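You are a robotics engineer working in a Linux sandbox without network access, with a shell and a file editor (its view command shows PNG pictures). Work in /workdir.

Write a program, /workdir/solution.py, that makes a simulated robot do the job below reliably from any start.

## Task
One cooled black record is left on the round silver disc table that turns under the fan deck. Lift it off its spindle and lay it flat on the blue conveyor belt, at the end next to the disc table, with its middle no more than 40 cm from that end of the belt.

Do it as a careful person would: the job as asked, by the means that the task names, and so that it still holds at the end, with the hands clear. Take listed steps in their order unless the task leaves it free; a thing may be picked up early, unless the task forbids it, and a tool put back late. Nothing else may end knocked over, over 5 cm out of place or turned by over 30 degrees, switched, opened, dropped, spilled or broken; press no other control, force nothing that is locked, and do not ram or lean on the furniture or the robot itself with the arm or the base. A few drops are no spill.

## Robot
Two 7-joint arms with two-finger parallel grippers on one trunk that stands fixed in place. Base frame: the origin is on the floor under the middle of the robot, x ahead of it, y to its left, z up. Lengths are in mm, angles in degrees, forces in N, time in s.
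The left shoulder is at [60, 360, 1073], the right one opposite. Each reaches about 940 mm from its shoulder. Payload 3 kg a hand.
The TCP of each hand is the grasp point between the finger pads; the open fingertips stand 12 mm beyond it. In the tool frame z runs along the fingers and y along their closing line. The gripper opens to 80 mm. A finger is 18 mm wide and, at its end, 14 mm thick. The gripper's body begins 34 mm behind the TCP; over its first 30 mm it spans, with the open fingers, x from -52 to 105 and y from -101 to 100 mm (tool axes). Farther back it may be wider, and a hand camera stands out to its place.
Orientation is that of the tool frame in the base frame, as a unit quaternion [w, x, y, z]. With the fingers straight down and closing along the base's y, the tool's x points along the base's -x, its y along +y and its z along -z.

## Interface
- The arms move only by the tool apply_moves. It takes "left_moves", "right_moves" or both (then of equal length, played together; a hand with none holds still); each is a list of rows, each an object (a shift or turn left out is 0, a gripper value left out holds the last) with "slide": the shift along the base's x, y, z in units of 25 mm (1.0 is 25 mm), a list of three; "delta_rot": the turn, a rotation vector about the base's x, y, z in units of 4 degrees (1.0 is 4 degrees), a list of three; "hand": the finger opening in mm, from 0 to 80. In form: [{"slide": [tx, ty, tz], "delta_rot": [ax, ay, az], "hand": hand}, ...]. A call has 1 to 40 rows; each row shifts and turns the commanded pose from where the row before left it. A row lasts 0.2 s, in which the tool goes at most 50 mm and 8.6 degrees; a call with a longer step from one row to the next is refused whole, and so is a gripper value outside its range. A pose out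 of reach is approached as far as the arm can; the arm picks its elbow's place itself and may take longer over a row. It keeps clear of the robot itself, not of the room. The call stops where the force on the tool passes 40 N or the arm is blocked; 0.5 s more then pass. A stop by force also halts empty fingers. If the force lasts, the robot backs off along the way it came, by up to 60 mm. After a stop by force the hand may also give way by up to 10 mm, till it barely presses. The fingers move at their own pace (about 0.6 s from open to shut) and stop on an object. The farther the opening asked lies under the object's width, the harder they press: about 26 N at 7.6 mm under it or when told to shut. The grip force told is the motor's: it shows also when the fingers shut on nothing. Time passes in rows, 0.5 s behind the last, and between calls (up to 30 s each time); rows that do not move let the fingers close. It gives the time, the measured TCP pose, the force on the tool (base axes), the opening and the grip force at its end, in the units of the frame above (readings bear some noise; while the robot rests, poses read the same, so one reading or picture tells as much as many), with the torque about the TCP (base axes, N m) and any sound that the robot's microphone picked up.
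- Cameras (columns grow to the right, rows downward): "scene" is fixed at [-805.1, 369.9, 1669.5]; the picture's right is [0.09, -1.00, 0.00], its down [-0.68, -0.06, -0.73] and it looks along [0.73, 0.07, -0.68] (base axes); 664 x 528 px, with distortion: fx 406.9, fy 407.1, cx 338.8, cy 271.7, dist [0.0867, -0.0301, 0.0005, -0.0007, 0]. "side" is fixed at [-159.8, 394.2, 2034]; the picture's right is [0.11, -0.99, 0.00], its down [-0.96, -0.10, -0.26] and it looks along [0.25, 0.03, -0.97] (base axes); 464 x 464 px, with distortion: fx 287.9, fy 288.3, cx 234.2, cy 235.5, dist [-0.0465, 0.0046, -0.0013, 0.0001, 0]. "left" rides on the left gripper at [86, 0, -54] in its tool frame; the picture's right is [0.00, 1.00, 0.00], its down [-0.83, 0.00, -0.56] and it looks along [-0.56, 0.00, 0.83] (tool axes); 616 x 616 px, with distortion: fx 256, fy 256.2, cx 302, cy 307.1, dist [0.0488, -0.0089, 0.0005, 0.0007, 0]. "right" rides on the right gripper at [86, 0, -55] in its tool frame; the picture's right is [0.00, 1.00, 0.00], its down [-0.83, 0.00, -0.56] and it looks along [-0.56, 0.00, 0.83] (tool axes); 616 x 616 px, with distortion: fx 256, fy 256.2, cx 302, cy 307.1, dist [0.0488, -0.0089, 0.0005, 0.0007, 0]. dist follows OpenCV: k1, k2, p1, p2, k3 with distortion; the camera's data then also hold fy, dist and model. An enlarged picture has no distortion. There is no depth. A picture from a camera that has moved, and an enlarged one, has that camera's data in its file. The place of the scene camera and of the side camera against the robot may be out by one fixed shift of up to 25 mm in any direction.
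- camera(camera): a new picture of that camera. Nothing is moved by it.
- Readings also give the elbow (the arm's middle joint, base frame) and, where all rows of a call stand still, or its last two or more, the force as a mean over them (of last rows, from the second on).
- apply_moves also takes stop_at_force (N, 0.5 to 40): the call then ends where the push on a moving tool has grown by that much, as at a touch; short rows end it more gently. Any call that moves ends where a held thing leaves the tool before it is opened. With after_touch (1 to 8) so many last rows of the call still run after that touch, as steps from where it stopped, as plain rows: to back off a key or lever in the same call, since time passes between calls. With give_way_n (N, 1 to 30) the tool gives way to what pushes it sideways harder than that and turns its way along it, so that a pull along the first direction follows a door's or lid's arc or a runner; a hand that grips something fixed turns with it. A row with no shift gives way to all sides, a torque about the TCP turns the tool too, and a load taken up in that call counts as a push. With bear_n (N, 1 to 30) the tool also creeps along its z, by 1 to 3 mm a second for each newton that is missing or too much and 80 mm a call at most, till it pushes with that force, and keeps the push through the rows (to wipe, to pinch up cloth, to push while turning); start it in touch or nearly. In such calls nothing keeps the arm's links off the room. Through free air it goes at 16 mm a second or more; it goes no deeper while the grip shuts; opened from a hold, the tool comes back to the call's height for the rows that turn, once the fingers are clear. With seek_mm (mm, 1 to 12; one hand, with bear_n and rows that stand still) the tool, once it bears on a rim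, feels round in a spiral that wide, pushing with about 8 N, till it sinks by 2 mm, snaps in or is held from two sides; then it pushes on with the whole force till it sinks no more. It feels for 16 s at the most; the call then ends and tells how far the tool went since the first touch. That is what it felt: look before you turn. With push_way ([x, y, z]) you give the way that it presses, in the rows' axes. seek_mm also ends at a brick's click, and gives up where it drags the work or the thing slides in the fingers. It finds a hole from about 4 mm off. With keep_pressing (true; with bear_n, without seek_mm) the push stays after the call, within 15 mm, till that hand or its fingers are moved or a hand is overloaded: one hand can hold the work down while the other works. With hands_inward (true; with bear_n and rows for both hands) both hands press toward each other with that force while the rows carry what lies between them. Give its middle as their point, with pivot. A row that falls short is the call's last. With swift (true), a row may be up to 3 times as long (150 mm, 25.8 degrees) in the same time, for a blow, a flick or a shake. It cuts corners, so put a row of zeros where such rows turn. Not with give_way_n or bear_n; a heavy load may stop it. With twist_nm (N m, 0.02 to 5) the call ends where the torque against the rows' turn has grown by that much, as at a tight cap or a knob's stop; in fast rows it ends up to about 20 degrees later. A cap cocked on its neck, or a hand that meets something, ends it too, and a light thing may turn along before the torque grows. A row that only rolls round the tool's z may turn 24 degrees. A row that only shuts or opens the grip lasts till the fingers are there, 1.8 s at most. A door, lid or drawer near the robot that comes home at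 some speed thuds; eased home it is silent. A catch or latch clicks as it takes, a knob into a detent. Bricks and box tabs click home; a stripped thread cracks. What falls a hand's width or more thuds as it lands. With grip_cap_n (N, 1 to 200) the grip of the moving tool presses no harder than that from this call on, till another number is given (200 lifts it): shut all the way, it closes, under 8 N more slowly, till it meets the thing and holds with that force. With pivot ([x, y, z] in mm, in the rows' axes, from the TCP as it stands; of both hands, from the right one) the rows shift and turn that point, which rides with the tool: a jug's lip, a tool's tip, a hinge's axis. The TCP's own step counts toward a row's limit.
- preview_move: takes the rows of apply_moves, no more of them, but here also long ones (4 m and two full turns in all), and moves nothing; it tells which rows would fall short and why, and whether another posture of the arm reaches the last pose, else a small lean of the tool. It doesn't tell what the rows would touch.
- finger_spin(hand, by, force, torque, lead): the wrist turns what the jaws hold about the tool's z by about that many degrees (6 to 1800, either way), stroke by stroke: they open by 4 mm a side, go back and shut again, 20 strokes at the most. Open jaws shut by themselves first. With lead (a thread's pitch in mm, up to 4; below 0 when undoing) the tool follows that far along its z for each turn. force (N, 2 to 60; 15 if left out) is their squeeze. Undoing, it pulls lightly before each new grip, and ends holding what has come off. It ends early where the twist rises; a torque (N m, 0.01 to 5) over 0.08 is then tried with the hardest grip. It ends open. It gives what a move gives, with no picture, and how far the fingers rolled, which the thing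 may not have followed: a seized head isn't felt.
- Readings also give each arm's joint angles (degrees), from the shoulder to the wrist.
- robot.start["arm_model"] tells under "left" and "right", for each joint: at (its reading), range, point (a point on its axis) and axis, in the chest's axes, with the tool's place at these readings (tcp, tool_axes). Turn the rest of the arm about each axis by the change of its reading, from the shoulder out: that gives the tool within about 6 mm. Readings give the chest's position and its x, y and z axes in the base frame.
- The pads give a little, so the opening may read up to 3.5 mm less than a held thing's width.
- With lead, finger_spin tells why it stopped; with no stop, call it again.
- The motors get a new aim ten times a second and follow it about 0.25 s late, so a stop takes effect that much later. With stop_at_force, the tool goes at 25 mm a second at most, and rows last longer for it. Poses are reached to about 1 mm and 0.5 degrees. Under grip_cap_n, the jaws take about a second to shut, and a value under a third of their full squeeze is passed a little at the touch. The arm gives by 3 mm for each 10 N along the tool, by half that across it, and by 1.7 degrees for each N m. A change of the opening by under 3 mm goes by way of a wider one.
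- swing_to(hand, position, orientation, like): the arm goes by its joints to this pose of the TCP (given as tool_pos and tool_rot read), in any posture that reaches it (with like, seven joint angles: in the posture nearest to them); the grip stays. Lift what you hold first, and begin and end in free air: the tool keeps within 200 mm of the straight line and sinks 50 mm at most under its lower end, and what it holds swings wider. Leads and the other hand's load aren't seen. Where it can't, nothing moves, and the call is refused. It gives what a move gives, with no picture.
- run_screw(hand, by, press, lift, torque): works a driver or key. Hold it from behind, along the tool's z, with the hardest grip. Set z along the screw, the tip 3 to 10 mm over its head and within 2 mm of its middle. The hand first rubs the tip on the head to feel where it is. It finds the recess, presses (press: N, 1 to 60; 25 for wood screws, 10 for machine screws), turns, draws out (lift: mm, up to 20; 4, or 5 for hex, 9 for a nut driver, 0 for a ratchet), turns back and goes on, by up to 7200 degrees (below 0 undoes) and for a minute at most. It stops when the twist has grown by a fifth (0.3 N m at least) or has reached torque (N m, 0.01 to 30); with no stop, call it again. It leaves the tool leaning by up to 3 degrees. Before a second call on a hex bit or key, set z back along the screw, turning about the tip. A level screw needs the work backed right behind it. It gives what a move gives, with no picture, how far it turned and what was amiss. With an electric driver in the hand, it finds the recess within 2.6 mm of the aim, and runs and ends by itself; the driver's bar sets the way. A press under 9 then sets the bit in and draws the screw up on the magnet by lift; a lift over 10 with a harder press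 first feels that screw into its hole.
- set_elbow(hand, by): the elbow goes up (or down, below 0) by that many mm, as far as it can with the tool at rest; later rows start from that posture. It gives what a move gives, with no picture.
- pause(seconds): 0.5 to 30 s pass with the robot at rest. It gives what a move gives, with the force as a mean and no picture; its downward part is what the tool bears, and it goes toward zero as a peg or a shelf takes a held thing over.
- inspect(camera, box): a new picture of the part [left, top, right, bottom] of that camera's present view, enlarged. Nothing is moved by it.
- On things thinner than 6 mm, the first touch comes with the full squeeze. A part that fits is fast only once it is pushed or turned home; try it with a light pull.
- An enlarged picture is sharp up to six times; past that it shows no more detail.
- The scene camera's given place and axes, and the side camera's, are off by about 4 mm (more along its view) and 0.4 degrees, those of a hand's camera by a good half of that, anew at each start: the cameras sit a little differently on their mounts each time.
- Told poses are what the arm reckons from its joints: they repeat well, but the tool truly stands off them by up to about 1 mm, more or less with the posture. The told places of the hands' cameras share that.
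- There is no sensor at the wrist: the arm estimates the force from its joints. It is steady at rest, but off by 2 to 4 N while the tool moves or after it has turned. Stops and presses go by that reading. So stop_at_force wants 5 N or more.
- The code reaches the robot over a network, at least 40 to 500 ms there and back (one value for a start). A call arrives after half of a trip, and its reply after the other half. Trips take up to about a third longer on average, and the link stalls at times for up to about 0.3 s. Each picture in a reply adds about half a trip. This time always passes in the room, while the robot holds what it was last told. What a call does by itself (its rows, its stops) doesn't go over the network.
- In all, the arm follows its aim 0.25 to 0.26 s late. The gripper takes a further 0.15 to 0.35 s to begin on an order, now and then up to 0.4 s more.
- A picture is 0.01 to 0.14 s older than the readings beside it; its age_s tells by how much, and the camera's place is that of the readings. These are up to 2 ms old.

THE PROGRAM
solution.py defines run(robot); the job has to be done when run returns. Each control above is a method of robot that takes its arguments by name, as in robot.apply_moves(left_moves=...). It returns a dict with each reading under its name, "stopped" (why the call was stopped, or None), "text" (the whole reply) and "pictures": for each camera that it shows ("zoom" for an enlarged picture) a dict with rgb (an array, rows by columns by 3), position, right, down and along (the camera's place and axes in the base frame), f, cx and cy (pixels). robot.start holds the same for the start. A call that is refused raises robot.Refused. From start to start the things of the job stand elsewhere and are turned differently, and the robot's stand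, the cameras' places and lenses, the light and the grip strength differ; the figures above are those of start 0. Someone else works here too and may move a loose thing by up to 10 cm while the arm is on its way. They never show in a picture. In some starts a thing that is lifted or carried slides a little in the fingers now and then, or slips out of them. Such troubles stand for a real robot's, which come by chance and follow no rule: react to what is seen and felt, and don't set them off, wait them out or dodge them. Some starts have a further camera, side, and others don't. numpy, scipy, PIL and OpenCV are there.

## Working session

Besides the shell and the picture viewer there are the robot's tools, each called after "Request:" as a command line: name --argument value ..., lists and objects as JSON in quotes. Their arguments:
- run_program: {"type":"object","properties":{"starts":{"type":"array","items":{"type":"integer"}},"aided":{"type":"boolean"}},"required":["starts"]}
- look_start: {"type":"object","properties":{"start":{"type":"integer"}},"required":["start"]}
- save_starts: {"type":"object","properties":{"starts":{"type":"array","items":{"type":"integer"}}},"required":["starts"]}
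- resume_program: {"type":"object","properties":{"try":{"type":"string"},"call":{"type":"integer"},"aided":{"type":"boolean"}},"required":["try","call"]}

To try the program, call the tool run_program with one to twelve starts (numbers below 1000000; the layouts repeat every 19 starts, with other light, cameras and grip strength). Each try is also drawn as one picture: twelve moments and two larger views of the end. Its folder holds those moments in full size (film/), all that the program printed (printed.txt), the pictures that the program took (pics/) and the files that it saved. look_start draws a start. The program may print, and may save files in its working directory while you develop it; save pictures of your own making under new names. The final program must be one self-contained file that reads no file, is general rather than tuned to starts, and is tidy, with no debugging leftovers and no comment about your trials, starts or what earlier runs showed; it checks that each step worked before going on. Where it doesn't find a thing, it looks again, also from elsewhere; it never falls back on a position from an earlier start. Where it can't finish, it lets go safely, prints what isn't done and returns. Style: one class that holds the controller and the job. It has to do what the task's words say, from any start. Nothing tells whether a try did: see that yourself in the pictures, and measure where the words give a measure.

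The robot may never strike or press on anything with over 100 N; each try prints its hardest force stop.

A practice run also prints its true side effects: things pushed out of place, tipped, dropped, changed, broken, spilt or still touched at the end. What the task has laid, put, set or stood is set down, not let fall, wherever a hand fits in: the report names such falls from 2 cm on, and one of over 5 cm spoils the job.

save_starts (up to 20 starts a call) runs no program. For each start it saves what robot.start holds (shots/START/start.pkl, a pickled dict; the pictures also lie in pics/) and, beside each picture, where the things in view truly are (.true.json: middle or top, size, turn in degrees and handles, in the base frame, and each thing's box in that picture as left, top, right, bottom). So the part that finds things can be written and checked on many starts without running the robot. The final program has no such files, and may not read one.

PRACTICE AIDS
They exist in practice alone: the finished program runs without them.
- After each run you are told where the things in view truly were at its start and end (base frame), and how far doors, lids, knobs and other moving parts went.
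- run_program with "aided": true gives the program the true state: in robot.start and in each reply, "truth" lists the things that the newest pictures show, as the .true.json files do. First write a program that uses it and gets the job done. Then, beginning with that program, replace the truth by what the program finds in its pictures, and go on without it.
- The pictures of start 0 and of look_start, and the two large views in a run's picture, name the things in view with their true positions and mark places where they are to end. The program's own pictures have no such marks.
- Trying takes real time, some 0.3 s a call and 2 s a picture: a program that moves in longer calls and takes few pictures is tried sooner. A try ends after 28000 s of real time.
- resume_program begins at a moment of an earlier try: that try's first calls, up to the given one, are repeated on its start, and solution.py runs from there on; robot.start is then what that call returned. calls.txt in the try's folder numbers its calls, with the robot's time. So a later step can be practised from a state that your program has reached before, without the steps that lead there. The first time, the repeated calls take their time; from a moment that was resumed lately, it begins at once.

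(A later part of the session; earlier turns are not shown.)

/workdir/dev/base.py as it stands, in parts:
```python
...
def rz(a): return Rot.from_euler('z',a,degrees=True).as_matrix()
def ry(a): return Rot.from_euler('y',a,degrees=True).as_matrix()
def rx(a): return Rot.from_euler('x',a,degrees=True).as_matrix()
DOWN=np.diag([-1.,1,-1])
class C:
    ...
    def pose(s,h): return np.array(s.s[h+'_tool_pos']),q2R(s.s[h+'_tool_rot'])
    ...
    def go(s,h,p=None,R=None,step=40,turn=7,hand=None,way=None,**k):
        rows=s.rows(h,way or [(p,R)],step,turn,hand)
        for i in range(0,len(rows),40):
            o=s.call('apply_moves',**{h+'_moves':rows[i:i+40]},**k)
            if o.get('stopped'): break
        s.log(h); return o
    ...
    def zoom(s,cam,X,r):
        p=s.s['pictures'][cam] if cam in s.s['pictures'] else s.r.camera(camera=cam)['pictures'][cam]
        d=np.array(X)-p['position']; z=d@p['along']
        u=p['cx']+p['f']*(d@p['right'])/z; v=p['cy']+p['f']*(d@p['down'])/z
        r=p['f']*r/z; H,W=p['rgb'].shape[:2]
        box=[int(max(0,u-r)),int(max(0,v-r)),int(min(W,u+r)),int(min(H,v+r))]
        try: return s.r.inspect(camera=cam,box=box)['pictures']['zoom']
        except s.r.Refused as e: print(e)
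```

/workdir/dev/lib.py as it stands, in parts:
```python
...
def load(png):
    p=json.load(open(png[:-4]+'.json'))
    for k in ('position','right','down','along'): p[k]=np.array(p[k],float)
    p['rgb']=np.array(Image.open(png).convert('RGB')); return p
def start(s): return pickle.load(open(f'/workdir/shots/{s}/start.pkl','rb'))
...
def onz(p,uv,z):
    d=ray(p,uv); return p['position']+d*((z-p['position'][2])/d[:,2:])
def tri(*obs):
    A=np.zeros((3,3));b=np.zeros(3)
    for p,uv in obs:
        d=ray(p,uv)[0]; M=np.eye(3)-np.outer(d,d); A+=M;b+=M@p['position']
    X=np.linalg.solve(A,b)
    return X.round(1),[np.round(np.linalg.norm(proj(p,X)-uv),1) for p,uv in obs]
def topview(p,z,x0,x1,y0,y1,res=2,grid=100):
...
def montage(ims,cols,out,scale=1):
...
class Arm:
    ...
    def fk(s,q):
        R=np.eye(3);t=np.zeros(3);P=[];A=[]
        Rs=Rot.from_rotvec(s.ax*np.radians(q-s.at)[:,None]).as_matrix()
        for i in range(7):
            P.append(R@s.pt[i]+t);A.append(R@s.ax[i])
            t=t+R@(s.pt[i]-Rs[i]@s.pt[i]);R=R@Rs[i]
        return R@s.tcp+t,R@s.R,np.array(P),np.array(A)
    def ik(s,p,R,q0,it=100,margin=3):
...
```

Request:
run_program --starts '[3]' --aided true

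```text
start 3: the program ran to its end; ended at 22 s after 10 calls; force stops 0; side effects: none; picture: runs/003_start3/film.png
truly, at the start (base frame, mm): vinyl record middle [519.0, -165.0, 607.0], turned 45.0 degrees; conveyor infeed top [329.0, 972.0, 520.0], turned 45.0 degrees; cooling fan middle [829.0, -250.0, 844.0], turned to 0.0 degrees (shut 0.0, open 360.0)
truly, at the end (base frame, mm): vinyl record middle [519.0, -165.0, 607.0], turned 45.0 degrees; conveyor infeed top [329.0, 972.0, 520.0], turned 45.0 degrees
truly, parts that move: cooling fan turns from 0 (shut) to 360 (open) degrees: 0 at the start, 0 to 0 on the way, 0 at the end
t=2.4 right p=[484.7, 24.2, 1149.6] z=[ 0.  0. -1.] q=[35.4, 1.9, 6.9, 104.5, -0.3, 73.5, 42.3] F=[0.8, -0.4, -1.1] M=[0.13, 0.17, -0.21] w=80.1 g=0.0
time: 2.4
left_tool_pos: [422.7, 491.1, 832.2]
left_tool_rot: [0.0, 0.0, 1.0, 0.0]
left_wrist_force: [0.9, 0.7, 0.4]
left_moment: [-0.08, 0.09, 0.06]
left_gripper_width: 80.1
left_grip_force: 0.2
left_joint angles: [-18.1, 4.2, -1.7, 158.6, 0.4, 17.1, -20.1]
left_elbow: [160.2, 394.9, 1382.1]
right_tool_pos: [484.7, 24.2, 1149.6]
right_tool_rot: [0.0, 0.0, 1.0, 0.0]
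right_wrist_force: [0.8, -0.4, -1.1]
right_moment: [0.13, 0.17, -0.21]
right_gripper_width: 80.1
right_grip_force: 0.0
right_joint angles: [35.4, 1.9, 6.9, 104.5, -0.3, 73.5, 42.3]
right_elbow: [129.9, -299.1, 1386.0]
right joints allow a turn about the tool's z of: [70.0, -250.0]
chest position: [0.4, 0.0, 1072.8]
chest axes: [[1.0, 0.0, -0.0002], [0.0, 1.0, -0.0001], [0.0002, 0.0001, 1.0]] []
t=4.6 left p=[422.5, 490.4, 1149.8] z=[ 0.  0. -1.] q=[-17.4, -31.6, -2.0, 137.9, -1.1, 73.6, -18.8] F=[1.5, -0.4, 1.0] M=[-0.02, 0.1, 0.12] w=80.1 g=0.1
t=6.1 right p=[450.2, -149.7, 1150.4] z=[-0.56  0.   -0.83] q=[24.5, -0.4, -2.6, 105.8, 12.7, 106.1, 21.9] F=[0.5, -0.5, -1.8] M=[0.07, 0.39, -0.43] w=80.1 g=0.1
t=8.5 right p=[519.6, -299.5, 1100.1] z=[-0.56 -0.   -0.83] q=[15.5, 6.4, -10.0, 104.2, 4.0, 103.3, 5.0] F=[0.5, -1.1, -0.5] M=[0.18, 0.27, -0.34] w=80.1 g=0.1
t=12.2 right p=[451.3, -51.2, 900.2] z=[-0.34 -0.   -0.94] q=[34.4, 14.6, 0.5, 124.5, 13.1, 58.3, 26.2] F=[0.7, -0.2, -0.7] M=[0.12, 0.17, -0.12] w=80.1 g=0.1
t=14.2 right p=[449.8, -150.3, 1149.5] z=[-0.56  0.01 -0.83] q=[26.1, -0.7, -4.2, 106.2, 12.8, 105.9, 22.2] F=[0.9, -0.2, -2.4] M=[0.11, 0.31, -0.28] w=80.1 g=0.1
t=16.1 left p=[450.1, 399.8, 1150.6] z=[-0.56  0.01 -0.83] q=[-12.9, -7.2, 8.2, 113.0, -2.3, 108.0, -5.3] F=[-0.7, -0.3, -0.4] M=[-0.08, -0.08, 0.2] w=80.1 g=0.0
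t=18.4 left p=[350.1, 700.3, 1100.1] z=[-0.35 -0.44 -0.83] q=[-34.5, 3.9, -15.8, 107.5, 1.3, 102.9, -0.6] F=[1.9, -0.9, -2.2] M=[0.04, 0.17, 0.03] w=80.1 g=0.1
t=20.4 left p=[149.9, 800.2, 1000.0] z=[-0.09 -0.55 -0.83] q=[-49.5, 10.2, -30.6, 116.0, 4.6, 89.4, -2.7] F=[2.7, -1.1, -1.8] M=[0.12, 0.24, -0.01] w=80.1 g=0.0
t=22.4 left p=[150.6, 800.3, 750.3] z=[-0.1  -0.55 -0.83] q=[-56.2, 38.6, -22.0, 118.0, 16.6, 61.7, -10.7] F=[3.1, -0.9, -2.1] M=[-0.14, 0.33, -0.15] w=80.1 g=0.0
```

```bash
cd /workdir; cat >> dev/base.py <<'E'
    def snap(s,cam):
        p=s.r.camera(camera=cam)['pictures'][cam]; s.pics=getattr(s,'pics',{}); s.pics[cam]=p; return p
E
sed -i "s/p=s.s\['pictures'\]\[cam\] if cam in s.s\['pictures'\] else s.r.camera(camera=cam)\['pictures'\]\[cam\]/p=s.pics[cam] if cam in getattr(s,'pics',{}) else s.snap(cam)/" dev/base.py
cat dev/base.py > solution.py; cat >> solution.py <<'E'
def run(robot):
    c=C(robot)
    p,R=c.pose('right')
    o=c.go('right',[p[0],p[1],1150])
    p,R=c.pose('left')
    c.go('left',[p[0],p[1],1150])
    c.go('right',[520,-100,1150],ry(34)@DOWN); c.snap('right')
    c.go('right',[520,-350,1100],ry(34)@DOWN); c.snap('right')
    c.go('right',way=[([450,-50,1100],None),([450,-50,850],ry(20)@DOWN)]); c.snap('right')
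    c.go('right',[450,-150,1150],ry(34)@DOWN)
    c.go('right',[400,-400,1150],ry(34)@DOWN)
    c.go('left',[550,300,1150],ry(34)@DOWN); c.snap('left')
    c.go('left',[350,700,1100],rz(50)@ry(34)@DOWN); c.snap('left')
    c.go('left',[150,800,1000],rz(80)@ry(34)@DOWN); c.snap('left')
    c.go('left',[150,800,750],rz(80)@ry(34)@DOWN); c.snap('left')
E

```

```text
(no output)
```

Request:
run_program --starts '[3]' --aided true

```text
start 3: the program ran to its end; ended at 28 s after 18 calls; force stops 0; side effects: none; picture: runs/004_start3/film.png
truly, at the start (base frame, mm): vinyl record middle [519.0, -165.0, 607.0], turned 45.0 degrees; conveyor infeed top [329.0, 972.0, 520.0], turned 45.0 degrees; cooling fan middle [829.0, -250.0, 844.0], turned to 0.0 degrees (shut 0.0, open 360.0)
truly, at the end (base frame, mm): vinyl record middle [519.0, -165.0, 607.0], turned 45.0 degrees; conveyor infeed top [329.0, 972.0, 520.0], turned 45.0 degrees; cooling fan middle [382.0, -694.0, 844.0], turned to 0.0 degrees (shut 0.0, open 360.0)
truly, parts that move: cooling fan turns from 0 (shut) to 360 (open) degrees: 0 at the start, 0 to 0 on the way, 0 at the end
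t=2.4 right p=[484.7, 24.1, 1149.7] z=[ 0.  0. -1.] q=[35.3, 1.9, 6.9, 104.5, -0.3, 73.6, 42.3] F=[1.0, -0.6, -0.3] M=[0.14, 0.19, -0.22] w=80.1 g=0.0
t=4.6 left p=[422.0, 490.6, 1150.1] z=[ 0.  0. -1.] q=[-17.4, -31.6, -2.0, 137.9, -1.1, 73.6, -18.8] F=[1.2, -0.7, 1.3] M=[0.04, 0.11, 0.07] w=80.1 g=0.1
t=6.2 right p=[519.1, -99.4, 1151.5] z=[-0.56  0.   -0.83] q=[23.7, 15.1, -0.1, 85.4, 14.0, 110.3, 24.5] F=[-0.3, -1.2, -1.3] M=[0.1, 0.3, -0.47] w=80.1 g=0.0
t=9.0 right p=[520.8, -349.1, 1098.5] z=[-0.56 -0.01 -0.83] q=[10.5, 6.3, -9.7, 104.5, 1.1, 103.4, 0.8] F=[1.0, -2.5, -0.1] M=[0.18, 0.19, -0.39] w=80.1 g=0.1
t=12.7 right p=[450.4, -49.2, 850.8] z=[-0.35  0.01 -0.94] q=[31.8, 20.3, 3.5, 125.0, 13.5, 52.1, 25.4] F=[0.9, -1.0, 0.1] M=[0.02, 0.3, -0.14] w=80.1 g=0.1
t=15.2 right p=[450.6, -151.3, 1149.2] z=[-0.55 -0.   -0.84] q=[23.2, -0.8, -1.1, 106.3, 12.2, 105.5, 21.9] F=[0.5, -2.3, -1.8] M=[0.16, 0.27, -0.33] w=80.1 g=0.0
t=17.2 right p=[400.1, -400.4, 1150.0] z=[-0.57  0.   -0.82] q=[10.6, -16.1, -13.9, 121.9, -4.7, 108.3, -1.3] F=[1.7, -1.8, -1.5] M=[0.14, 0.36, -0.4] w=80.1 g=0.0
t=19.0 left p=[549.1, 300.5, 1150.6] z=[-0.56 -0.   -0.83] q=[-6.7, 11.5, 13.7, 90.3, 1.5, 112.2, 7.8] F=[-0.7, 1.0, 1.1] M=[-0.18, -0.24, 0.03] w=80.1 g=0.0
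t=23.0 left p=[351.9, 698.9, 1100.2] z=[-0.36 -0.43 -0.82] q=[-34.3, 4.0, -15.5, 107.3, 1.0, 103.2, -0.4] F=[2.3, -0.8, -1.3] M=[-0.14, 0.24, -0.05] w=80.1 g=0.0
t=25.2 left p=[149.2, 800.2, 998.8] z=[-0.1  -0.55 -0.83] q=[-49.5, 10.0, -30.6, 116.3, 4.4, 88.9, -2.6] F=[2.8, -1.4, -3.4] M=[-0.07, 0.28, -0.05] w=80.1 g=0.0
t=28.1 left p=[150.0, 800.4, 751.0] z=[-0.09 -0.55 -0.83] q=[-56.8, 38.2, -21.5, 118.3, 16.4, 61.4, -10.7] F=[2.4, -0.6, -2.3] M=[-0.12, 0.25, -0.04] w=80.1 g=0.2
```

```bash
cd /workdir/dev; python3 -c "
from lib import *
fs=[f for f in sorted(glob.glob('../runs/004_start3/pics/*.png')) if '/000_' not in f]; print(fs)
montage(fs,3,'m.png')"
```

```text
['../runs/004_start3/pics/005_right.png', '../runs/004_start3/pics/007_right.png', '../runs/004_start3/pics/010_right.png', '../runs/004_start3/pics/015_left.png', '../runs/004_start3/pics/017_left.png', '../runs/004_start3/pics/020_left.png', '../runs/004_start3/pics/022_left.png']
```

View /workdir/dev/m.png

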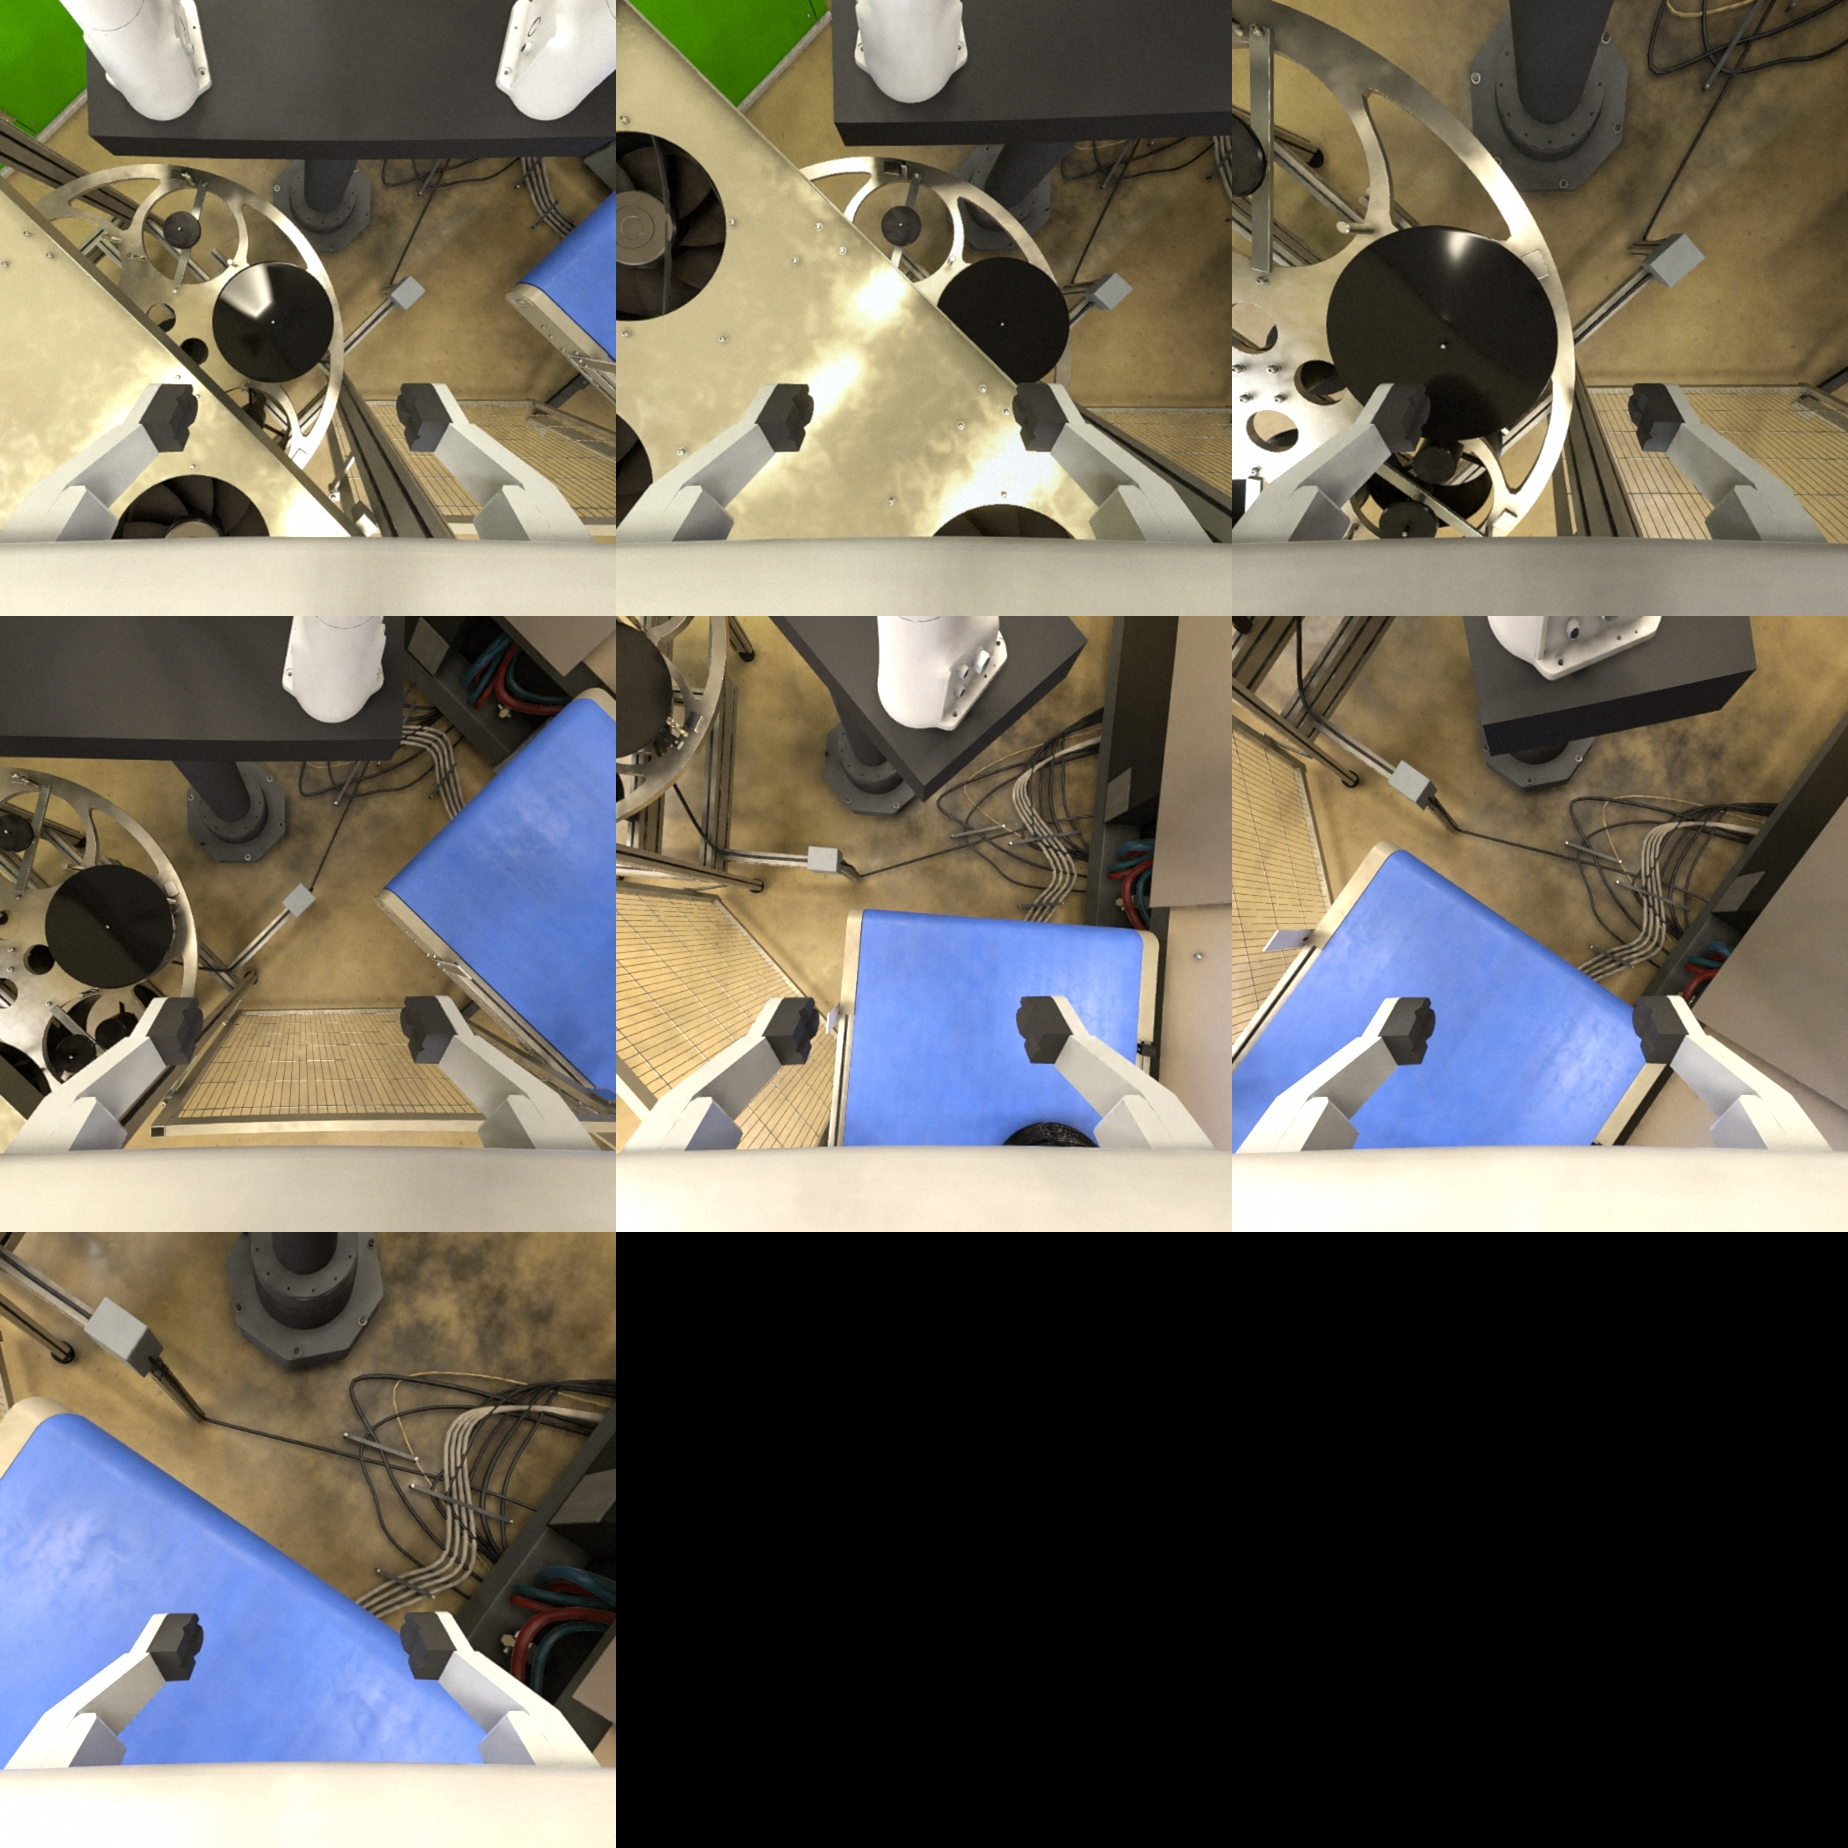

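```bash
cd /workdir/dev; cat > t2.py <<'E'
from lib import *
fs=[f for f in sorted(glob.glob('../runs/004_start3/pics/*.png')) if '/000_' not in f]
A,B,C,D,E,F,G=[load(f) for f in fs]
Z=[load(f) for f in sorted(glob.glob('../runs/002_start3/pics/*zoom.png'))]
rec=np.array([519,-165,0])
def T(n,*o):
    X,e=tri(*o); print(n,X,'rel',(X-rec).round(0),e)
T('spindle',(A,(273,322)),(B,(386,324)),(C,(211.5,347)),(D,(108,311)))
T('bench top FL corner',(E,(309,155)),(F,(251,108)),(D,(402,120)))
T('bench bot FL corner',(E,(307,184)),(F,(260,139)))
T('bench top BL corner',(E,(470,24)),(F,(524,53)))
T('bench top FR corner',(A,(88,134)),(B,(218,123)))
T('greybox',(A,(407,292)),(C,(446,257)),(D,(299,283)),(E,(208,242)),(G,(118,97)))
T('tab top',(E,(211,403)),(F,(35,328)))
T('wheel tab',(C,(303,264)),(D,(172,277)),(Z[0],(474,261)))
T('post top',(Z[0],(85,198)),(Z[1],(211,429)))
T('standoff top',(C,(109,227)),(A,(230,264)))
T('standoff2 top',(Z[1],(152,331)),(Z[2],(153,426)))
T('deck screw',(A,(179,379)),(B,(367,388)))
T('wall screw',(E,(583,341)),(E,(583,341)),(start(3)['pictures']['scene'],(553,260)))
print('fence end',onz(D,[(158,515)],760),onz(D,[(158,515)],700))
montage([topview(C,560,250,800,-450,150,1,50),topview(A,560,250,800,-450,150,1,50),topview(D,560,250,800,-450,150,1,50),topview(C,540,250,800,-450,150,1,50),topview(A,540,250,800,-450,150,1,50),topview(D,540,250,800,-450,150,1,50)],3,'m.png')
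E
python3 t2.py
```

```text
spindle [ 520.5 -167.   614. ] rel [  2.  -2. 614.] [np.float64(0.8), np.float64(0.6), np.float64(0.8), np.float64(0.9)]
bench top FL corner [157.8 486.9 750.4] rel [-361.  652.  750.] [np.float64(8.4), np.float64(9.1), np.float64(1.8)]
bench bot FL corner [160.3 488.3 678.6] rel [-359.  653.  679.] [np.float64(1.2), np.float64(1.6)]
bench top BL corner [-203.3  484.2  736. ] rel [-722.  649.  736.] [np.float64(0.6), np.float64(0.8)]
bench top FR corner [ 165.6 -494.2  747.4] rel [-353. -329.  747.] [np.float64(1.4), np.float64(1.4)]
greybox [427.  288.4 313.1] rel [-92. 453. 313.] [np.float64(1.8), np.float64(2.1), np.float64(0.7), np.float64(0.4), np.float64(3.2)]
tab top [625.  708.3 606.7] rel [106. 873. 607.] [np.float64(4.0), np.float64(5.0)]
wheel tab [421.  -41.3 570.9] rel [-98. 124. 571.] [np.float64(4.9), np.float64(5.6), np.float64(8.6)]
post top [ 759.9   50.9 1003.7] rel [ 241.  216. 1004.] [np.float64(3.4), np.float64(2.8)]
standoff top [ 373.7 -277.7  602.4] rel [-145. -113.  602.] [np.float64(2.6), np.float64(1.1)]
standoff2 top [ 670.3 -231.9  618.2] rel [151. -67. 618.] [np.float64(3.0), np.float64(3.9)]
deck screw [ 582.  -272.1  875.2] rel [  63. -107.  875.] [np.float64(1.3), np.float64(1.5)]
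wall screw [-105.7 1129.5  593.2] rel [-625. 1294.  593.] [np.float64(1.0), np.float64(1.0), np.float64(1.0)]
fence end [[891.27925192  37.47104464 760.        ]] [[938.67184666   4.99482626 700.        ]]
```

View /workdir/dev/m.png

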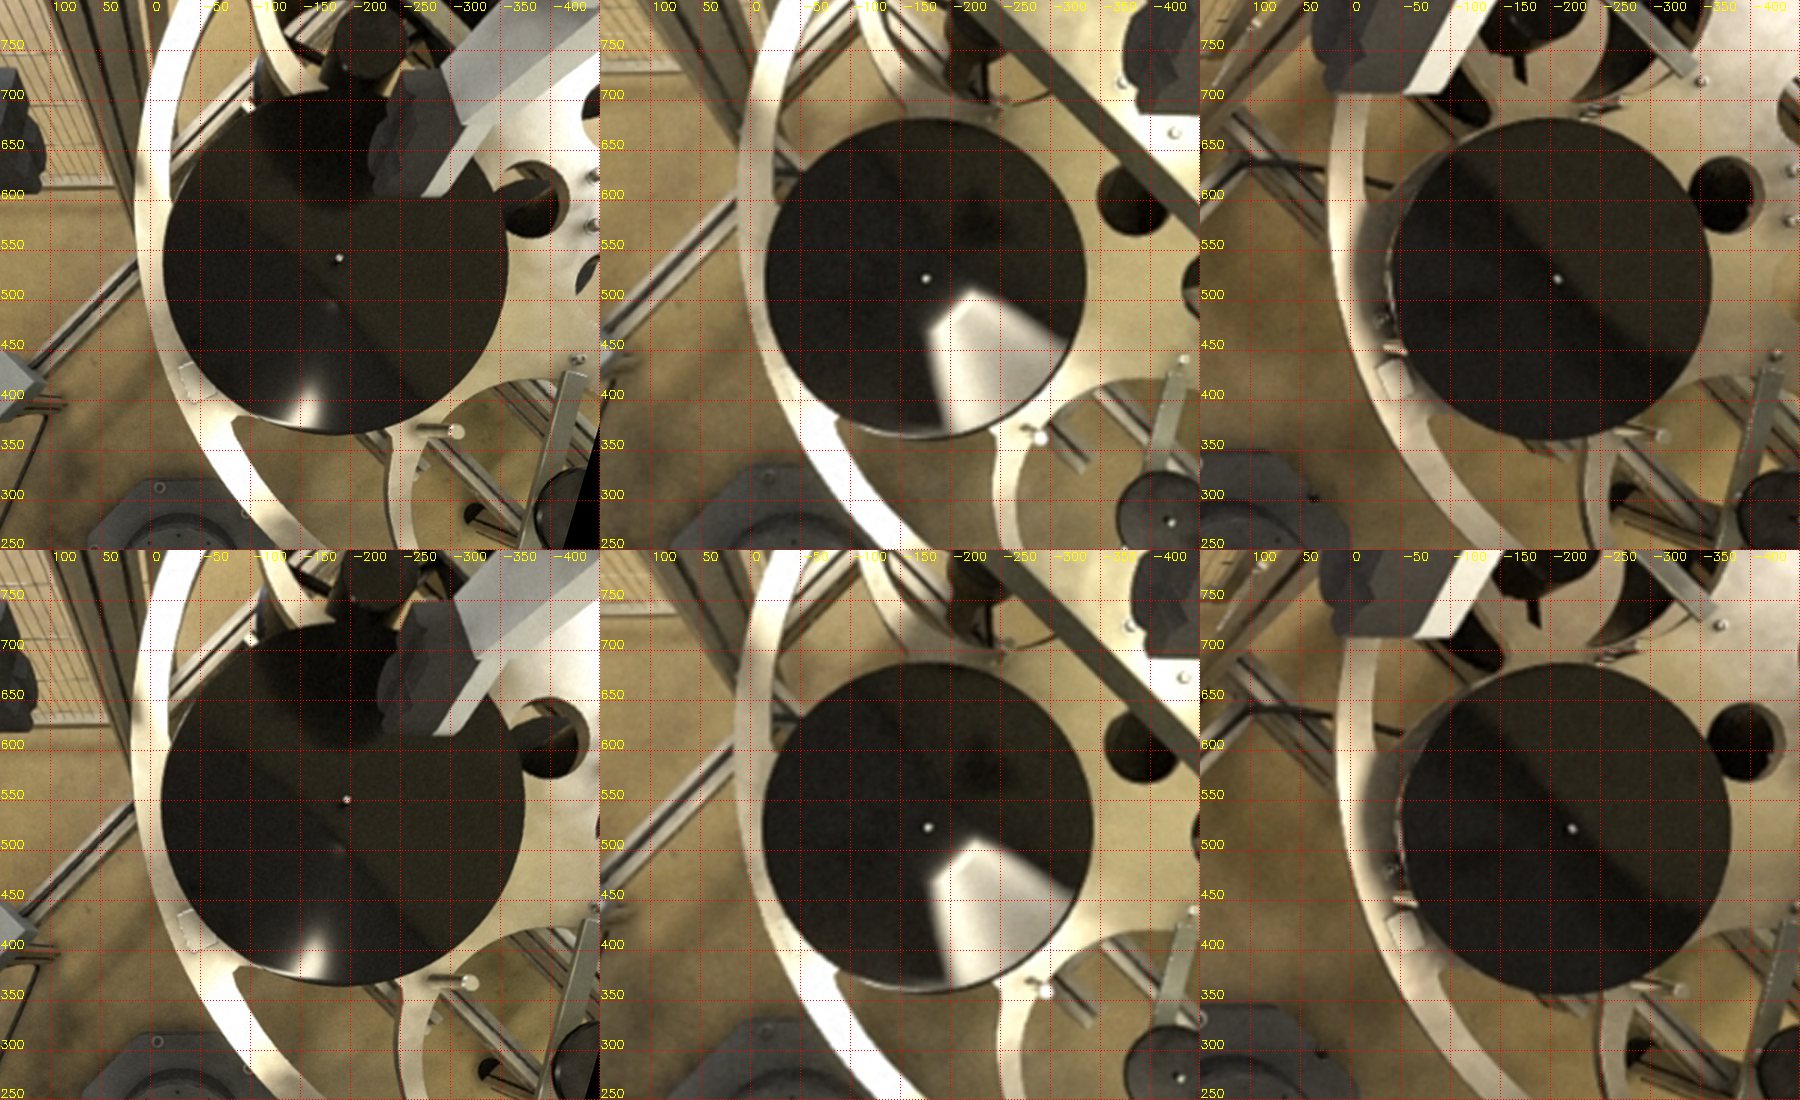

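```bash
cd /workdir/dev; cat > t3.py <<'E'
from lib import *
from scipy.optimize import least_squares
fs=[f for f in sorted(glob.glob('../runs/004_start3/pics/*.png')) if '/000_' not in f]
A,B,C,D,E,F,G=[load(f) for f in fs]
rec=np.array([519,-165,0])
# rim pts
obs=[(C,[(342,360),(332,283),(300,205),(240,130),(150,57),(60,13),(335,440),(305,510)]),(A,[(344,330),(325,262),(280,205),(200,168),(130,165),(70,182),(330,425)]),(D,[(199,345),(185,275),(150,220),(100,180),(30,154)])]
def res(x):
    return np.concatenate([np.linalg.norm(onz(p,uv,x[2])[:,:2]-x[:2],axis=1)-x[3] for p,uv in obs])
r=least_squares(res,[600,-430,550,440]); print(r.x,r.x[:2]-rec[:2],r.fun.round(1))
v=rec[:2]-r.x[:2]; print(np.degrees(np.arctan2(v[1],v[0])),r.x[3]-np.linalg.norm(v))
print('deck edge',onz(A,[(10,205),(300,480)],872)-rec, onz(B,[(30,30),(390,372)],872)-rec)
P=start(3)['pictures']
for n,uv in dict(fence=[(158,515),(500,517)]).items():
    for z in (740,760,780): print(z,onz(D,uv,z)-rec)
R7=start(7)['pictures']['right']; R11=start(11)['pictures']['right']
for p in (R7,R11): p['position']=p['position']-[307,-236,0]
D['position']=D['position']-rec
print(tri((D,(158,515)),(R7,(166,338)),(R11,(132,352))))
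E['position']=E['position']-rec
print('belt',onz(E,[(247,293),(528,315),(232,520),(521,400)],520))
E
python3 t3.py
```

```text
[ 604.3689851  -469.91738737  557.37855968  492.152535  ] [  85.3689851  -304.91738737] [-6.   0.1  4.2  0.5 -2.7 -6.3 -2.2  5.  -3.2  4.4  9.5  3.4  1.2  2.
 -5.1  4.9  1.1 -1.7 -4.4 -4.7]
105.64087281028613 175.51002878815075
deck edge [[-176.55692092 -335.79487678  872.        ]
 [ 208.44607384   64.43919471  872.        ]] [[-368.98259844 -508.16570991  872.        ]
 [  42.40501694  -78.03348961  872.        ]]
740 [[388.0767835  191.64563851 740.        ]
 [388.62804198 840.46180543 740.        ]]
760 [[372.27925192 202.47104464 760.        ]
 [372.8086394  825.54564573 760.        ]]
780 [[356.48172034 213.29645077 780.        ]
 [356.98923682 810.62948602 780.        ]]
(array([403.5, 181. , 718.8]), [np.float64(0.8), np.float64(2.3), np.float64(1.0)])
belt [[-108.12572111  710.44390881  520.        ]
 [-621.15610142 1218.22402207  520.        ]
 [ 291.16644199 1130.35619381  520.        ]
 [-466.97654258 1369.91184695  520.        ]]
```

```bash
cd /workdir/dev; cat > coll.py <<'E'
from lib import *
from base import rz,ry,rx,DOWN,q2R
def boxd(P,c,h,yaw=0):
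    d=np.abs((P-c)@rz(yaw))-h
    return np.linalg.norm(np.maximum(d,0),axis=1)+np.minimum(d.max(1),0)
def cyld(P,c,r,z0,z1):
    d=np.c_[np.linalg.norm(P[:,:2]-c,axis=1)-r,np.abs(P[:,2]-(z0+z1)/2)-(z1-z0)/2]
    return np.linalg.norm(np.maximum(d,0),axis=1)+np.minimum(d.max(1),0)
def room(P,rec):
    r=np.array([rec[0],rec[1],0]);Q=P-r; u=np.array([.7071,.7071,0]);v=np.array([-.7071,.7071,0])
    return dict(
     wheel=cyld(Q,[85,-305],488,500,555),
     post=boxd(Q,[241,216,502],[22,42,502],45),
     deck=boxd(Q,-v*(85+400)+u*(-200)+[0,0,835],[520,400,40],45),
     fence=boxd(Q,[403,660,360],[14,490,360]),
     belt=boxd(Q,np.array([-108,710,470])+u*1000+v*361,[1000,392,50],45),
     tab=boxd(Q,[106,873,550],[25,8,57],45),
     gbox=boxd(Q,[-92,453,170],[50,50,170],45),
     wall=boxd(Q,np.array([-625,1294,1000])+v*500,[2000,500,1000],45),
     stack=cyld(Q,[-20,1540],155,520,740),
     bench=boxd(P,[-21,0,710],[182,490,30]),
     column=cyld(P,[0,0],70,0,700),
     mast=cyld(P,[-150,0],35,740,1900),
     rbase=cyld(P,[50,-360],110,740,1150),
    )
def seg(a,b,r,n): return [(a+(b-a)*t,r) for t in np.linspace(0,1,n)]
def spheres(arm,q):
    x,R,P,A=arm.fk(q); S=[]
    sh,el,wr=P[1],P[3],P[5]
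    S+=seg(sh,P[2],62,5)+seg(el-A[3]*60,el+A[3]*60,62,3)
    f=A[4]*np.sign(A[4]@(wr-el))
    S+=seg(wr-f*360,wr-f*220,60,3)
    a6=A[5]
    S+=seg(wr-f*220+a6*40,wr-f*60+a6*85,42,4)+seg(wr,wr+a6*75,56,3)
    z=R[:,2]
    S+=seg(x-z*245,x-z*130,48,4)
    S+=[(x-z*130+R[:,1]*60,28),(x-z*130-R[:,1]*60,28)]
    S+=seg(x-z*95-R[:,1]*72,x-z*95+R[:,1]*72,32,5)+seg(x-z*54-R[:,1]*82,x-z*54+R[:,1]*82,20,7)
    S+=[(x-z*58+R[:,0]*88,20),(x-z*60-R[:,0]*40,14)]
    return np.array([s[0] for s in S]),np.array([s[1] for s in S])
def clear(arm,q,rec,skip=()):
    P,r=spheres(arm,q); D=room(P,rec)
    D['lbase']=cyld(P,[60,360],100,740,1100); D['lbase'][:11]=999
    return {k:(d-r).min() for k,d in D.items() if k not in skip}
def level(yaw,up,pitch=0):
    z=np.array([np.cos(np.radians(yaw))*np.cos(np.radians(pitch)),np.sin(np.radians(yaw))*np.cos(np.radians(pitch)),-np.sin(np.radians(pitch))])
    x=np.cross([0,0,up],z);x/=np.linalg.norm(x)
    return np.c_[x,np.cross(z,x),z]
STANDS=[(342,-129),(519,-165),(378,-165),(378,-235),(307,-236),(307,-165)]
L=Arm(start(0)['arm_model']['left']); RA=Arm(start(0)['arm_model']['right'])
def sols(arm,p,R,n=40,seed=0):
    g=np.random.default_rng(seed);o=[]
    for _ in range(n):
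        q=arm.ik(p,R,g.uniform(arm.rng[:,0]*.8,arm.rng[:,1]*.8),60)
        if q is not None:o.append(q)
    return o
def lim(arm,q): return np.minimum(q-arm.rng[:,0],arm.rng[:,1]-q).min()
E
cat > t4.py <<'E'
from coll import *
np.set_printoptions(suppress=True,linewidth=200)
for rec in [STANDS[4],STANDS[1]]:
  for ang in (90,105):
    for up in (1,-1):
      p=np.r_[np.array(rec)+143*np.array([np.cos(np.radians(ang)),np.sin(np.radians(ang))]),607]
      S=sols(L,p,level(ang-180,up),80)
      out=[]
      for q in S:
        c=clear(L,q,rec,('wheel',));k=min(c,key=c.get);out.append((min(c[k],3*lim(L,q)),k,c[k],q))
      out.sort(key=lambda t:-t[0])
      print(rec,ang,up,len(S))
      for o in out[:4]: print('   ',round(o[0]),o[1],round(o[2]),o[3].round(0),L.fk(o[3])[2][3].round(0))
E
python3 t4.py
```

```text
(307, -236) 90 1 18
    41 bench 41 [ 21.  77.  17. 113. 117.  79.  75.] [ 356.  223. 1068.]
    39 bench 51 [  1.  86.  31. 111. 103.  61.  69.] [ 380.  314. 1024.]
    26 bench 53 [ -6.  90.  36. 111.  98.  55.  68.] [ 379.  345. 1004.]
    26 bench 26 [ 42.  73.   1. 115. 132.  94.  83.] [ 302.  141. 1086.]
(307, -236) 90 -1 31
    47 bench 47 [  10.   81.   25.  112.  110.   70. -109.] [ 373.  271. 1048.]
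    37 bench 37 [  27.   75.   12.  113.  122.   84. -103.] [ 343.  197. 1077.]
    36 bench 36 [  27.   75.   12.  113.  122.   84. -103.] [ 342.  196. 1077.]
    34 bench 52 [  -2.   88.   33.  111.  101.   59. -111.] [ 380.  326. 1017.]
(307, -236) 105 1 24
    0 bench 0 [ -7.  96.  35. 116. 114.  64.  49.] [371. 351. 973.]
    -3 bench -3 [ -4.  94.  34. 117. 116.  67.  51.] [373. 337. 983.]
    -7 bench -7 [  1.  90.  31. 117. 120.  72.  53.] [ 375.  310. 1002.]
    -18 bench -18 [ 13.  84.  25. 118. 128.  81.  59.] [ 366.  254. 1034.]
(307, -236) 105 -1 24
    0 bench 0 [  -7.   96.   35.  116.  114.   64. -131.] [371. 351. 973.]
    -4 bench -4 [  -3.   93.   34.  117.  117.   67. -129.] [374. 333. 986.]
    -4 bench -4 [  -2.   93.   33.  117.  118.   68. -128.] [374. 328. 990.]
    -7 bench -7 [   1.   91.   32.  117.  120.   71. -127.] [375. 314. 999.]
(519, -165) 90 1 19
    61 post 92 [ 16.  79.   5.  91. 106.  82.  99.] [ 371.  262. 1055.]
    42 post 92 [ 37.  80. -15.  93. 126.  98. 105.] [ 333.  182. 1049.]
    41 post 92 [ 38.  80. -16.  93. 127.  98. 105.] [ 331.  179. 1048.]
    41 post 92 [-6. 85. 28. 90. 84. 63. 97.] [ 383.  353. 1026.]
(519, -165) 90 -1 27
    62 post 144 [ 21.  78.   1.  91. 110.  86. -80.] [ 365.  244. 1056.]
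    62 post 144 [ 18.  78.   3.  91. 108.  84. -81.] [ 368.  253. 1056.]
    62 post 144 [ 18.  78.   3.  91. 108.  84. -81.] [ 368.  253. 1056.]
    61 post 144 [ 29.  79.  -7.  92. 118.  92. -78.] [ 351.  212. 1055.]
(519, -165) 105 1 18
    71 bench 131 [ 37.  75.  -8. 106. 140.  96.  95.] [ 327.  172. 1076.]
    68 post 143 [ 13.  76.  12. 104. 121.  80.  84.] [ 374.  272. 1070.]
    60 bench 127 [ 42.  76. -12. 106. 144.  98.  98.] [ 315.  156. 1073.]
    56 bench 125 [ 43.  76. -13. 107. 145.  99.  99.] [ 310.  150. 1072.]
(519, -165) 105 -1 26
    74 bench 136 [ 30.  74.  -2. 105. 134.  91. -88.] [ 345.  201. 1078.]
    74 bench 136 [ 31.  74.  -3. 105. 135.  92. -88.] [ 343.  198. 1078.]
    72 bench 144 [ 19.  75.   7. 104. 126.  84. -93.] [ 365.  245. 1075.]
    58 bench 154 [  1.  80.  21. 103. 112.  71. -99.] [ 384.  322. 1054.]
```

```bash
cd /workdir/dev; cat > t5.py <<'E'
from coll import *
np.set_printoptions(suppress=True,linewidth=200)
u=np.array([.7071,.7071,0]);v=np.array([-.7071,.7071,0])
for rec in [STANDS[4],STANDS[1],STANDS[0]]:
  for lat in (200,280,360,450):
      p=np.array([rec[0]-108,rec[1]+710,522])+v*lat-u*18
      S=sols(L,p,level(45,-1),60)
      out=[]
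      for q in S:
        c=clear(L,q,rec,('belt',));k=min(c,key=c.get);out.append((min(c[k],3*lim(L,q)),k,c[k],q))
      out.sort(key=lambda t:-t[0])
      print(rec,lat,p.round(),len(S))
      for o in out[:3]: print('   ',round(o[0]),o[1],round(o[2]),o[3].round(0),L.fk(o[3])[2][3].round(0))
E
python3 t5.py
```

```text
(307, -236) 200 [ 45. 603. 522.] 5
    -50 bench -50 [-116.   95.  -14.  114.  102.  112. -115.] [-93. 628. 965.]
    -52 bench -52 [-161.   92.    7.  115.   69.   73. -112.] [-233.  471.  981.]
    -52 bench -52 [-161.   92.    7.  115.   69.   73. -112.] [-233.  471.  981.]
(307, -236) 280 [-12. 659. 522.] 7
    -34 bench -34 [  68.  -94.  161.  108.  108.  116. -104.] [-80. 637. 973.]
    -36 bench -36 [-120.   92.  -15.  108.  101.  109. -106.] [-114.  622.  984.]
    -39 bench -39 [-128.   90.  -10.  107.   93.  101. -107.] [-147.  599.  992.]
(307, -236) 360 [-68. 716. 522.] 11
    5 bench 5 [-108.   96.  -25.  100.  115.  119.  -93.] [-69. 641. 967.]
    3 bench 3 [ 65. -93. 160.  99. 108. 113. -95.] [-98. 630. 979.]
    3 bench 3 [ 64. -93. 161.  99. 107. 112. -95.] [-102.  628.  981.]
(307, -236) 450 [-132.  779.  522.] 7
    24 bench 37 [-139.   91.   -2.   85.   86.   92.  -86.] [-180.  564.  986.]
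    20 bench 44 [-128.   92.  -13.   85.   99.  102.  -85.] [-145.  596.  980.]
    13 bench 18 [-160.   93.   17.   86.   63.   75.  -82.] [-223.  490.  976.]
(519, -165) 200 [257. 674. 522.] 6
    -7 bench -7 [-102.   94.    7.  116.  122.  100. -119.] [  8. 665. 970.]
    -12 bench -12 [ -80.   92.   -0.  118.  141.  115. -108.] [113. 668. 978.]
    -13 bench -13 [-61.  93.  -5. 120. 161. 123. -95.] [203. 637. 975.]
(519, -165) 280 [200. 730. 522.] 6
    25 bench 28 [-107.   91.    6.  112.  118.   96. -112.] [-26. 663. 988.]
    24 bench 24 [ -91.   90.   -2.  113.  131.  107. -106.] [ 51. 676. 992.]
    9 bench 14 [-62.  93. -13. 116. 161. 122. -87.] [189. 644. 975.]
(519, -165) 360 [144. 787. 522.] 11
    32 bench 68 [ -99.   88.   -3.  107.  124.  101. -100.] [   5.  674. 1000.]
    31 bench 71 [-111.   89.    4.  106.  114.   92. -105.] [-49. 659. 999.]
    21 bench 64 [-75.  92. -16. 109. 148. 116. -87.] [118. 669. 983.]
(519, -165) 450 [ 80. 850. 522.] 7
    31 bench 121 [-106.   89.   -3.   96.  119.   95.  -93.] [-33. 664. 999.]
    30 bench 120 [-117.   89.    5.   95.  108.   87.  -96.] [-78. 646. 997.]
    19 bench 115 [-83.  93. -19.  99. 142. 111. -82.] [ 69. 673. 980.]
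(342, -129) 200 [ 80. 710. 522.] 5
    10 bench 10 [-111.   90.   -7.  111.  111.  104. -107.] [-63. 652. 992.]
    10 bench 10 [-107.   90.   -9.  111.  114.  107. -106.] [-46. 658. 990.]
    5 bench 5 [ 97. -96. 161. 114. 137. 125. -94.] [ 69. 667. 963.]
(342, -129) 280 [ 23. 766. 522.] 9
    33 bench 49 [-123.   88.   -2.  102.  102.   94. -100.] [-115.  626. 1001.]
    30 bench 49 [-113.   89.   -9.  103.  110.  102.  -98.] [-75. 648. 998.]
    22 bench 32 [-149.   92.   16.  102.   79.   71. -100.] [-198.  539.  986.]
(342, -129) 360 [-33. 823. 522.] 8
    29 bench 84 [-129.   89.    2.   91.   96.   88.  -91.] [-139.  606.  994.]
    27 bench 89 [-118.   90.   -8.   91.  107.   98.  -89.] [-97. 635. 992.]
    14 bench 59 [  27.  -94. -158.   92.   71.   67.  -89.] [-202.  527.  973.]
(342, -129) 450 [-97. 886. 522.] 2
    13 bench 133 [-122.   95.   -7.   74.  105.   94.  -77.] [-112.  616.  966.]
    13 bench 121 [-135.   95.    7.   74.   88.   83.  -78.] [-150.  585.  965.]
```

```bash
cd /workdir; cat >> dev/base.py <<'E'
def level(yaw,pitch=0): return rz(yaw+90)@rx(pitch)@rx(-90)@DOWN
E
python3 -c "
exec(open('dev/base.py').read()); print(level(-90).round(2),level(45,10).round(2))"
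cat dev/base.py > solution.py; cat >> solution.py <<'E'
def run(robot):
    c=C(robot); r=c.rec
    p,R=c.pose('right')
    c.go('right',way=[([p[0],p[1],1150],None),([r[0]+20,r[1]+20,1150],ry(34)@DOWN)]); c.snap('right')
    p,R=c.pose('left')
    c.go('left',way=[([p[0],p[1],900],None),([max(r[0],400),r[1]+400,850],level(-90))])
    c.go('left',[max(r[0],400),r[1]+300,660])
    c.snap('left')
    c.go('left',[r[0],r[1]+230,607]); c.snap('left'); c.zoom('left',r+[0,130,-20],90); c.snap('right'); c.zoom('right',r+[0,150,0],130)
    c.go('left',[r[0],r[1]+190,590]); c.snap('left'); c.zoom('left',r+[0,130,-20],90); c.snap('right'); c.zoom('right',r+[0,150,0],130)
    c.snap('scene'); c.zoom('scene',r+[0,150,0],200)
E

```

```text
[[-1.  0.  0.]
 [ 0.  0. -1.]
 [ 0. -1. -0.]] [[ 0.71 -0.12  0.7 ]
 [-0.71 -0.12  0.7 ]
 [ 0.   -0.98 -0.17]]
```

Request:
run_program --starts '[3]' --aided true

```text
start 3: the program ran to its end; ended at 13 s after 17 calls; force stops 0; side effects: none; picture: runs/005_start3/film.png
truly, at the start (base frame, mm): vinyl record middle [519.0, -165.0, 607.0], turned 45.0 degrees; conveyor infeed top [329.0, 972.0, 520.0], turned 45.0 degrees; cooling fan middle [829.0, -250.0, 844.0], turned to 0.0 degrees (shut 0.0, open 360.0)
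truly, at the end (base frame, mm): vinyl record middle [519.0, -165.0, 607.0], turned 45.0 degrees; conveyor infeed top [329.0, 972.0, 520.0], turned 45.0 degrees; cooling fan middle [829.0, -250.0, 844.0], turned to 0.0 degrees (shut 0.0, open 360.0)
truly, parts that move: cooling fan turns from 0 (shut) to 360 (open) degrees: 0 at the start, 0 to 0 on the way, 0 at the end
t=3.5 right p=[538.8, -144.8, 1149.5] z=[-0.56  0.   -0.83] q=[21.2, 15.7, -2.2, 84.6, 12.0, 111.8, 20.0] F=[1.2, -2.2, -0.7] M=[0.21, 0.15, -0.32] w=80.1 g=0.0
t=7.3 left p=[518.8, 235.3, 851.3] z=[-0. -1.  0.] q=[-16.2, 36.3, 5.5, 127.3, 77.7, 90.4, -73.5] F=[1.4, 0.1, 0.6] M=[-0.09, 0.15, 0.0] w=80.1 g=0.1
t=9.0 left p=[519.3, 134.5, 658.8] z=[-0. -1.  0.] q=[-7.9, 68.3, 9.7, 105.9, 84.6, 81.6, -83.4] F=[1.2, 0.5, 0.1] M=[-0.01, 0.26, 0.03] w=80.1 g=0.0
t=10.3 left p=[518.5, 65.0, 607.4] z=[-0. -1. -0.] q=[-2.9, 78.4, 13.6, 95.8, 88.3, 76.8, -83.8] F=[1.6, 0.1, 0.8] M=[-0.05, 0.21, -0.03] w=80.1 g=0.0
t=11.9 left p=[519.7, 25.7, 590.1] z=[-0. -1. -0.] q=[0.0, 82.6, 15.8, 90.5, 90.1, 74.1, -83.3] F=[1.6, 0.0, 0.6] M=[-0.07, 0.17, -0.13] w=80.1 g=0.1
```

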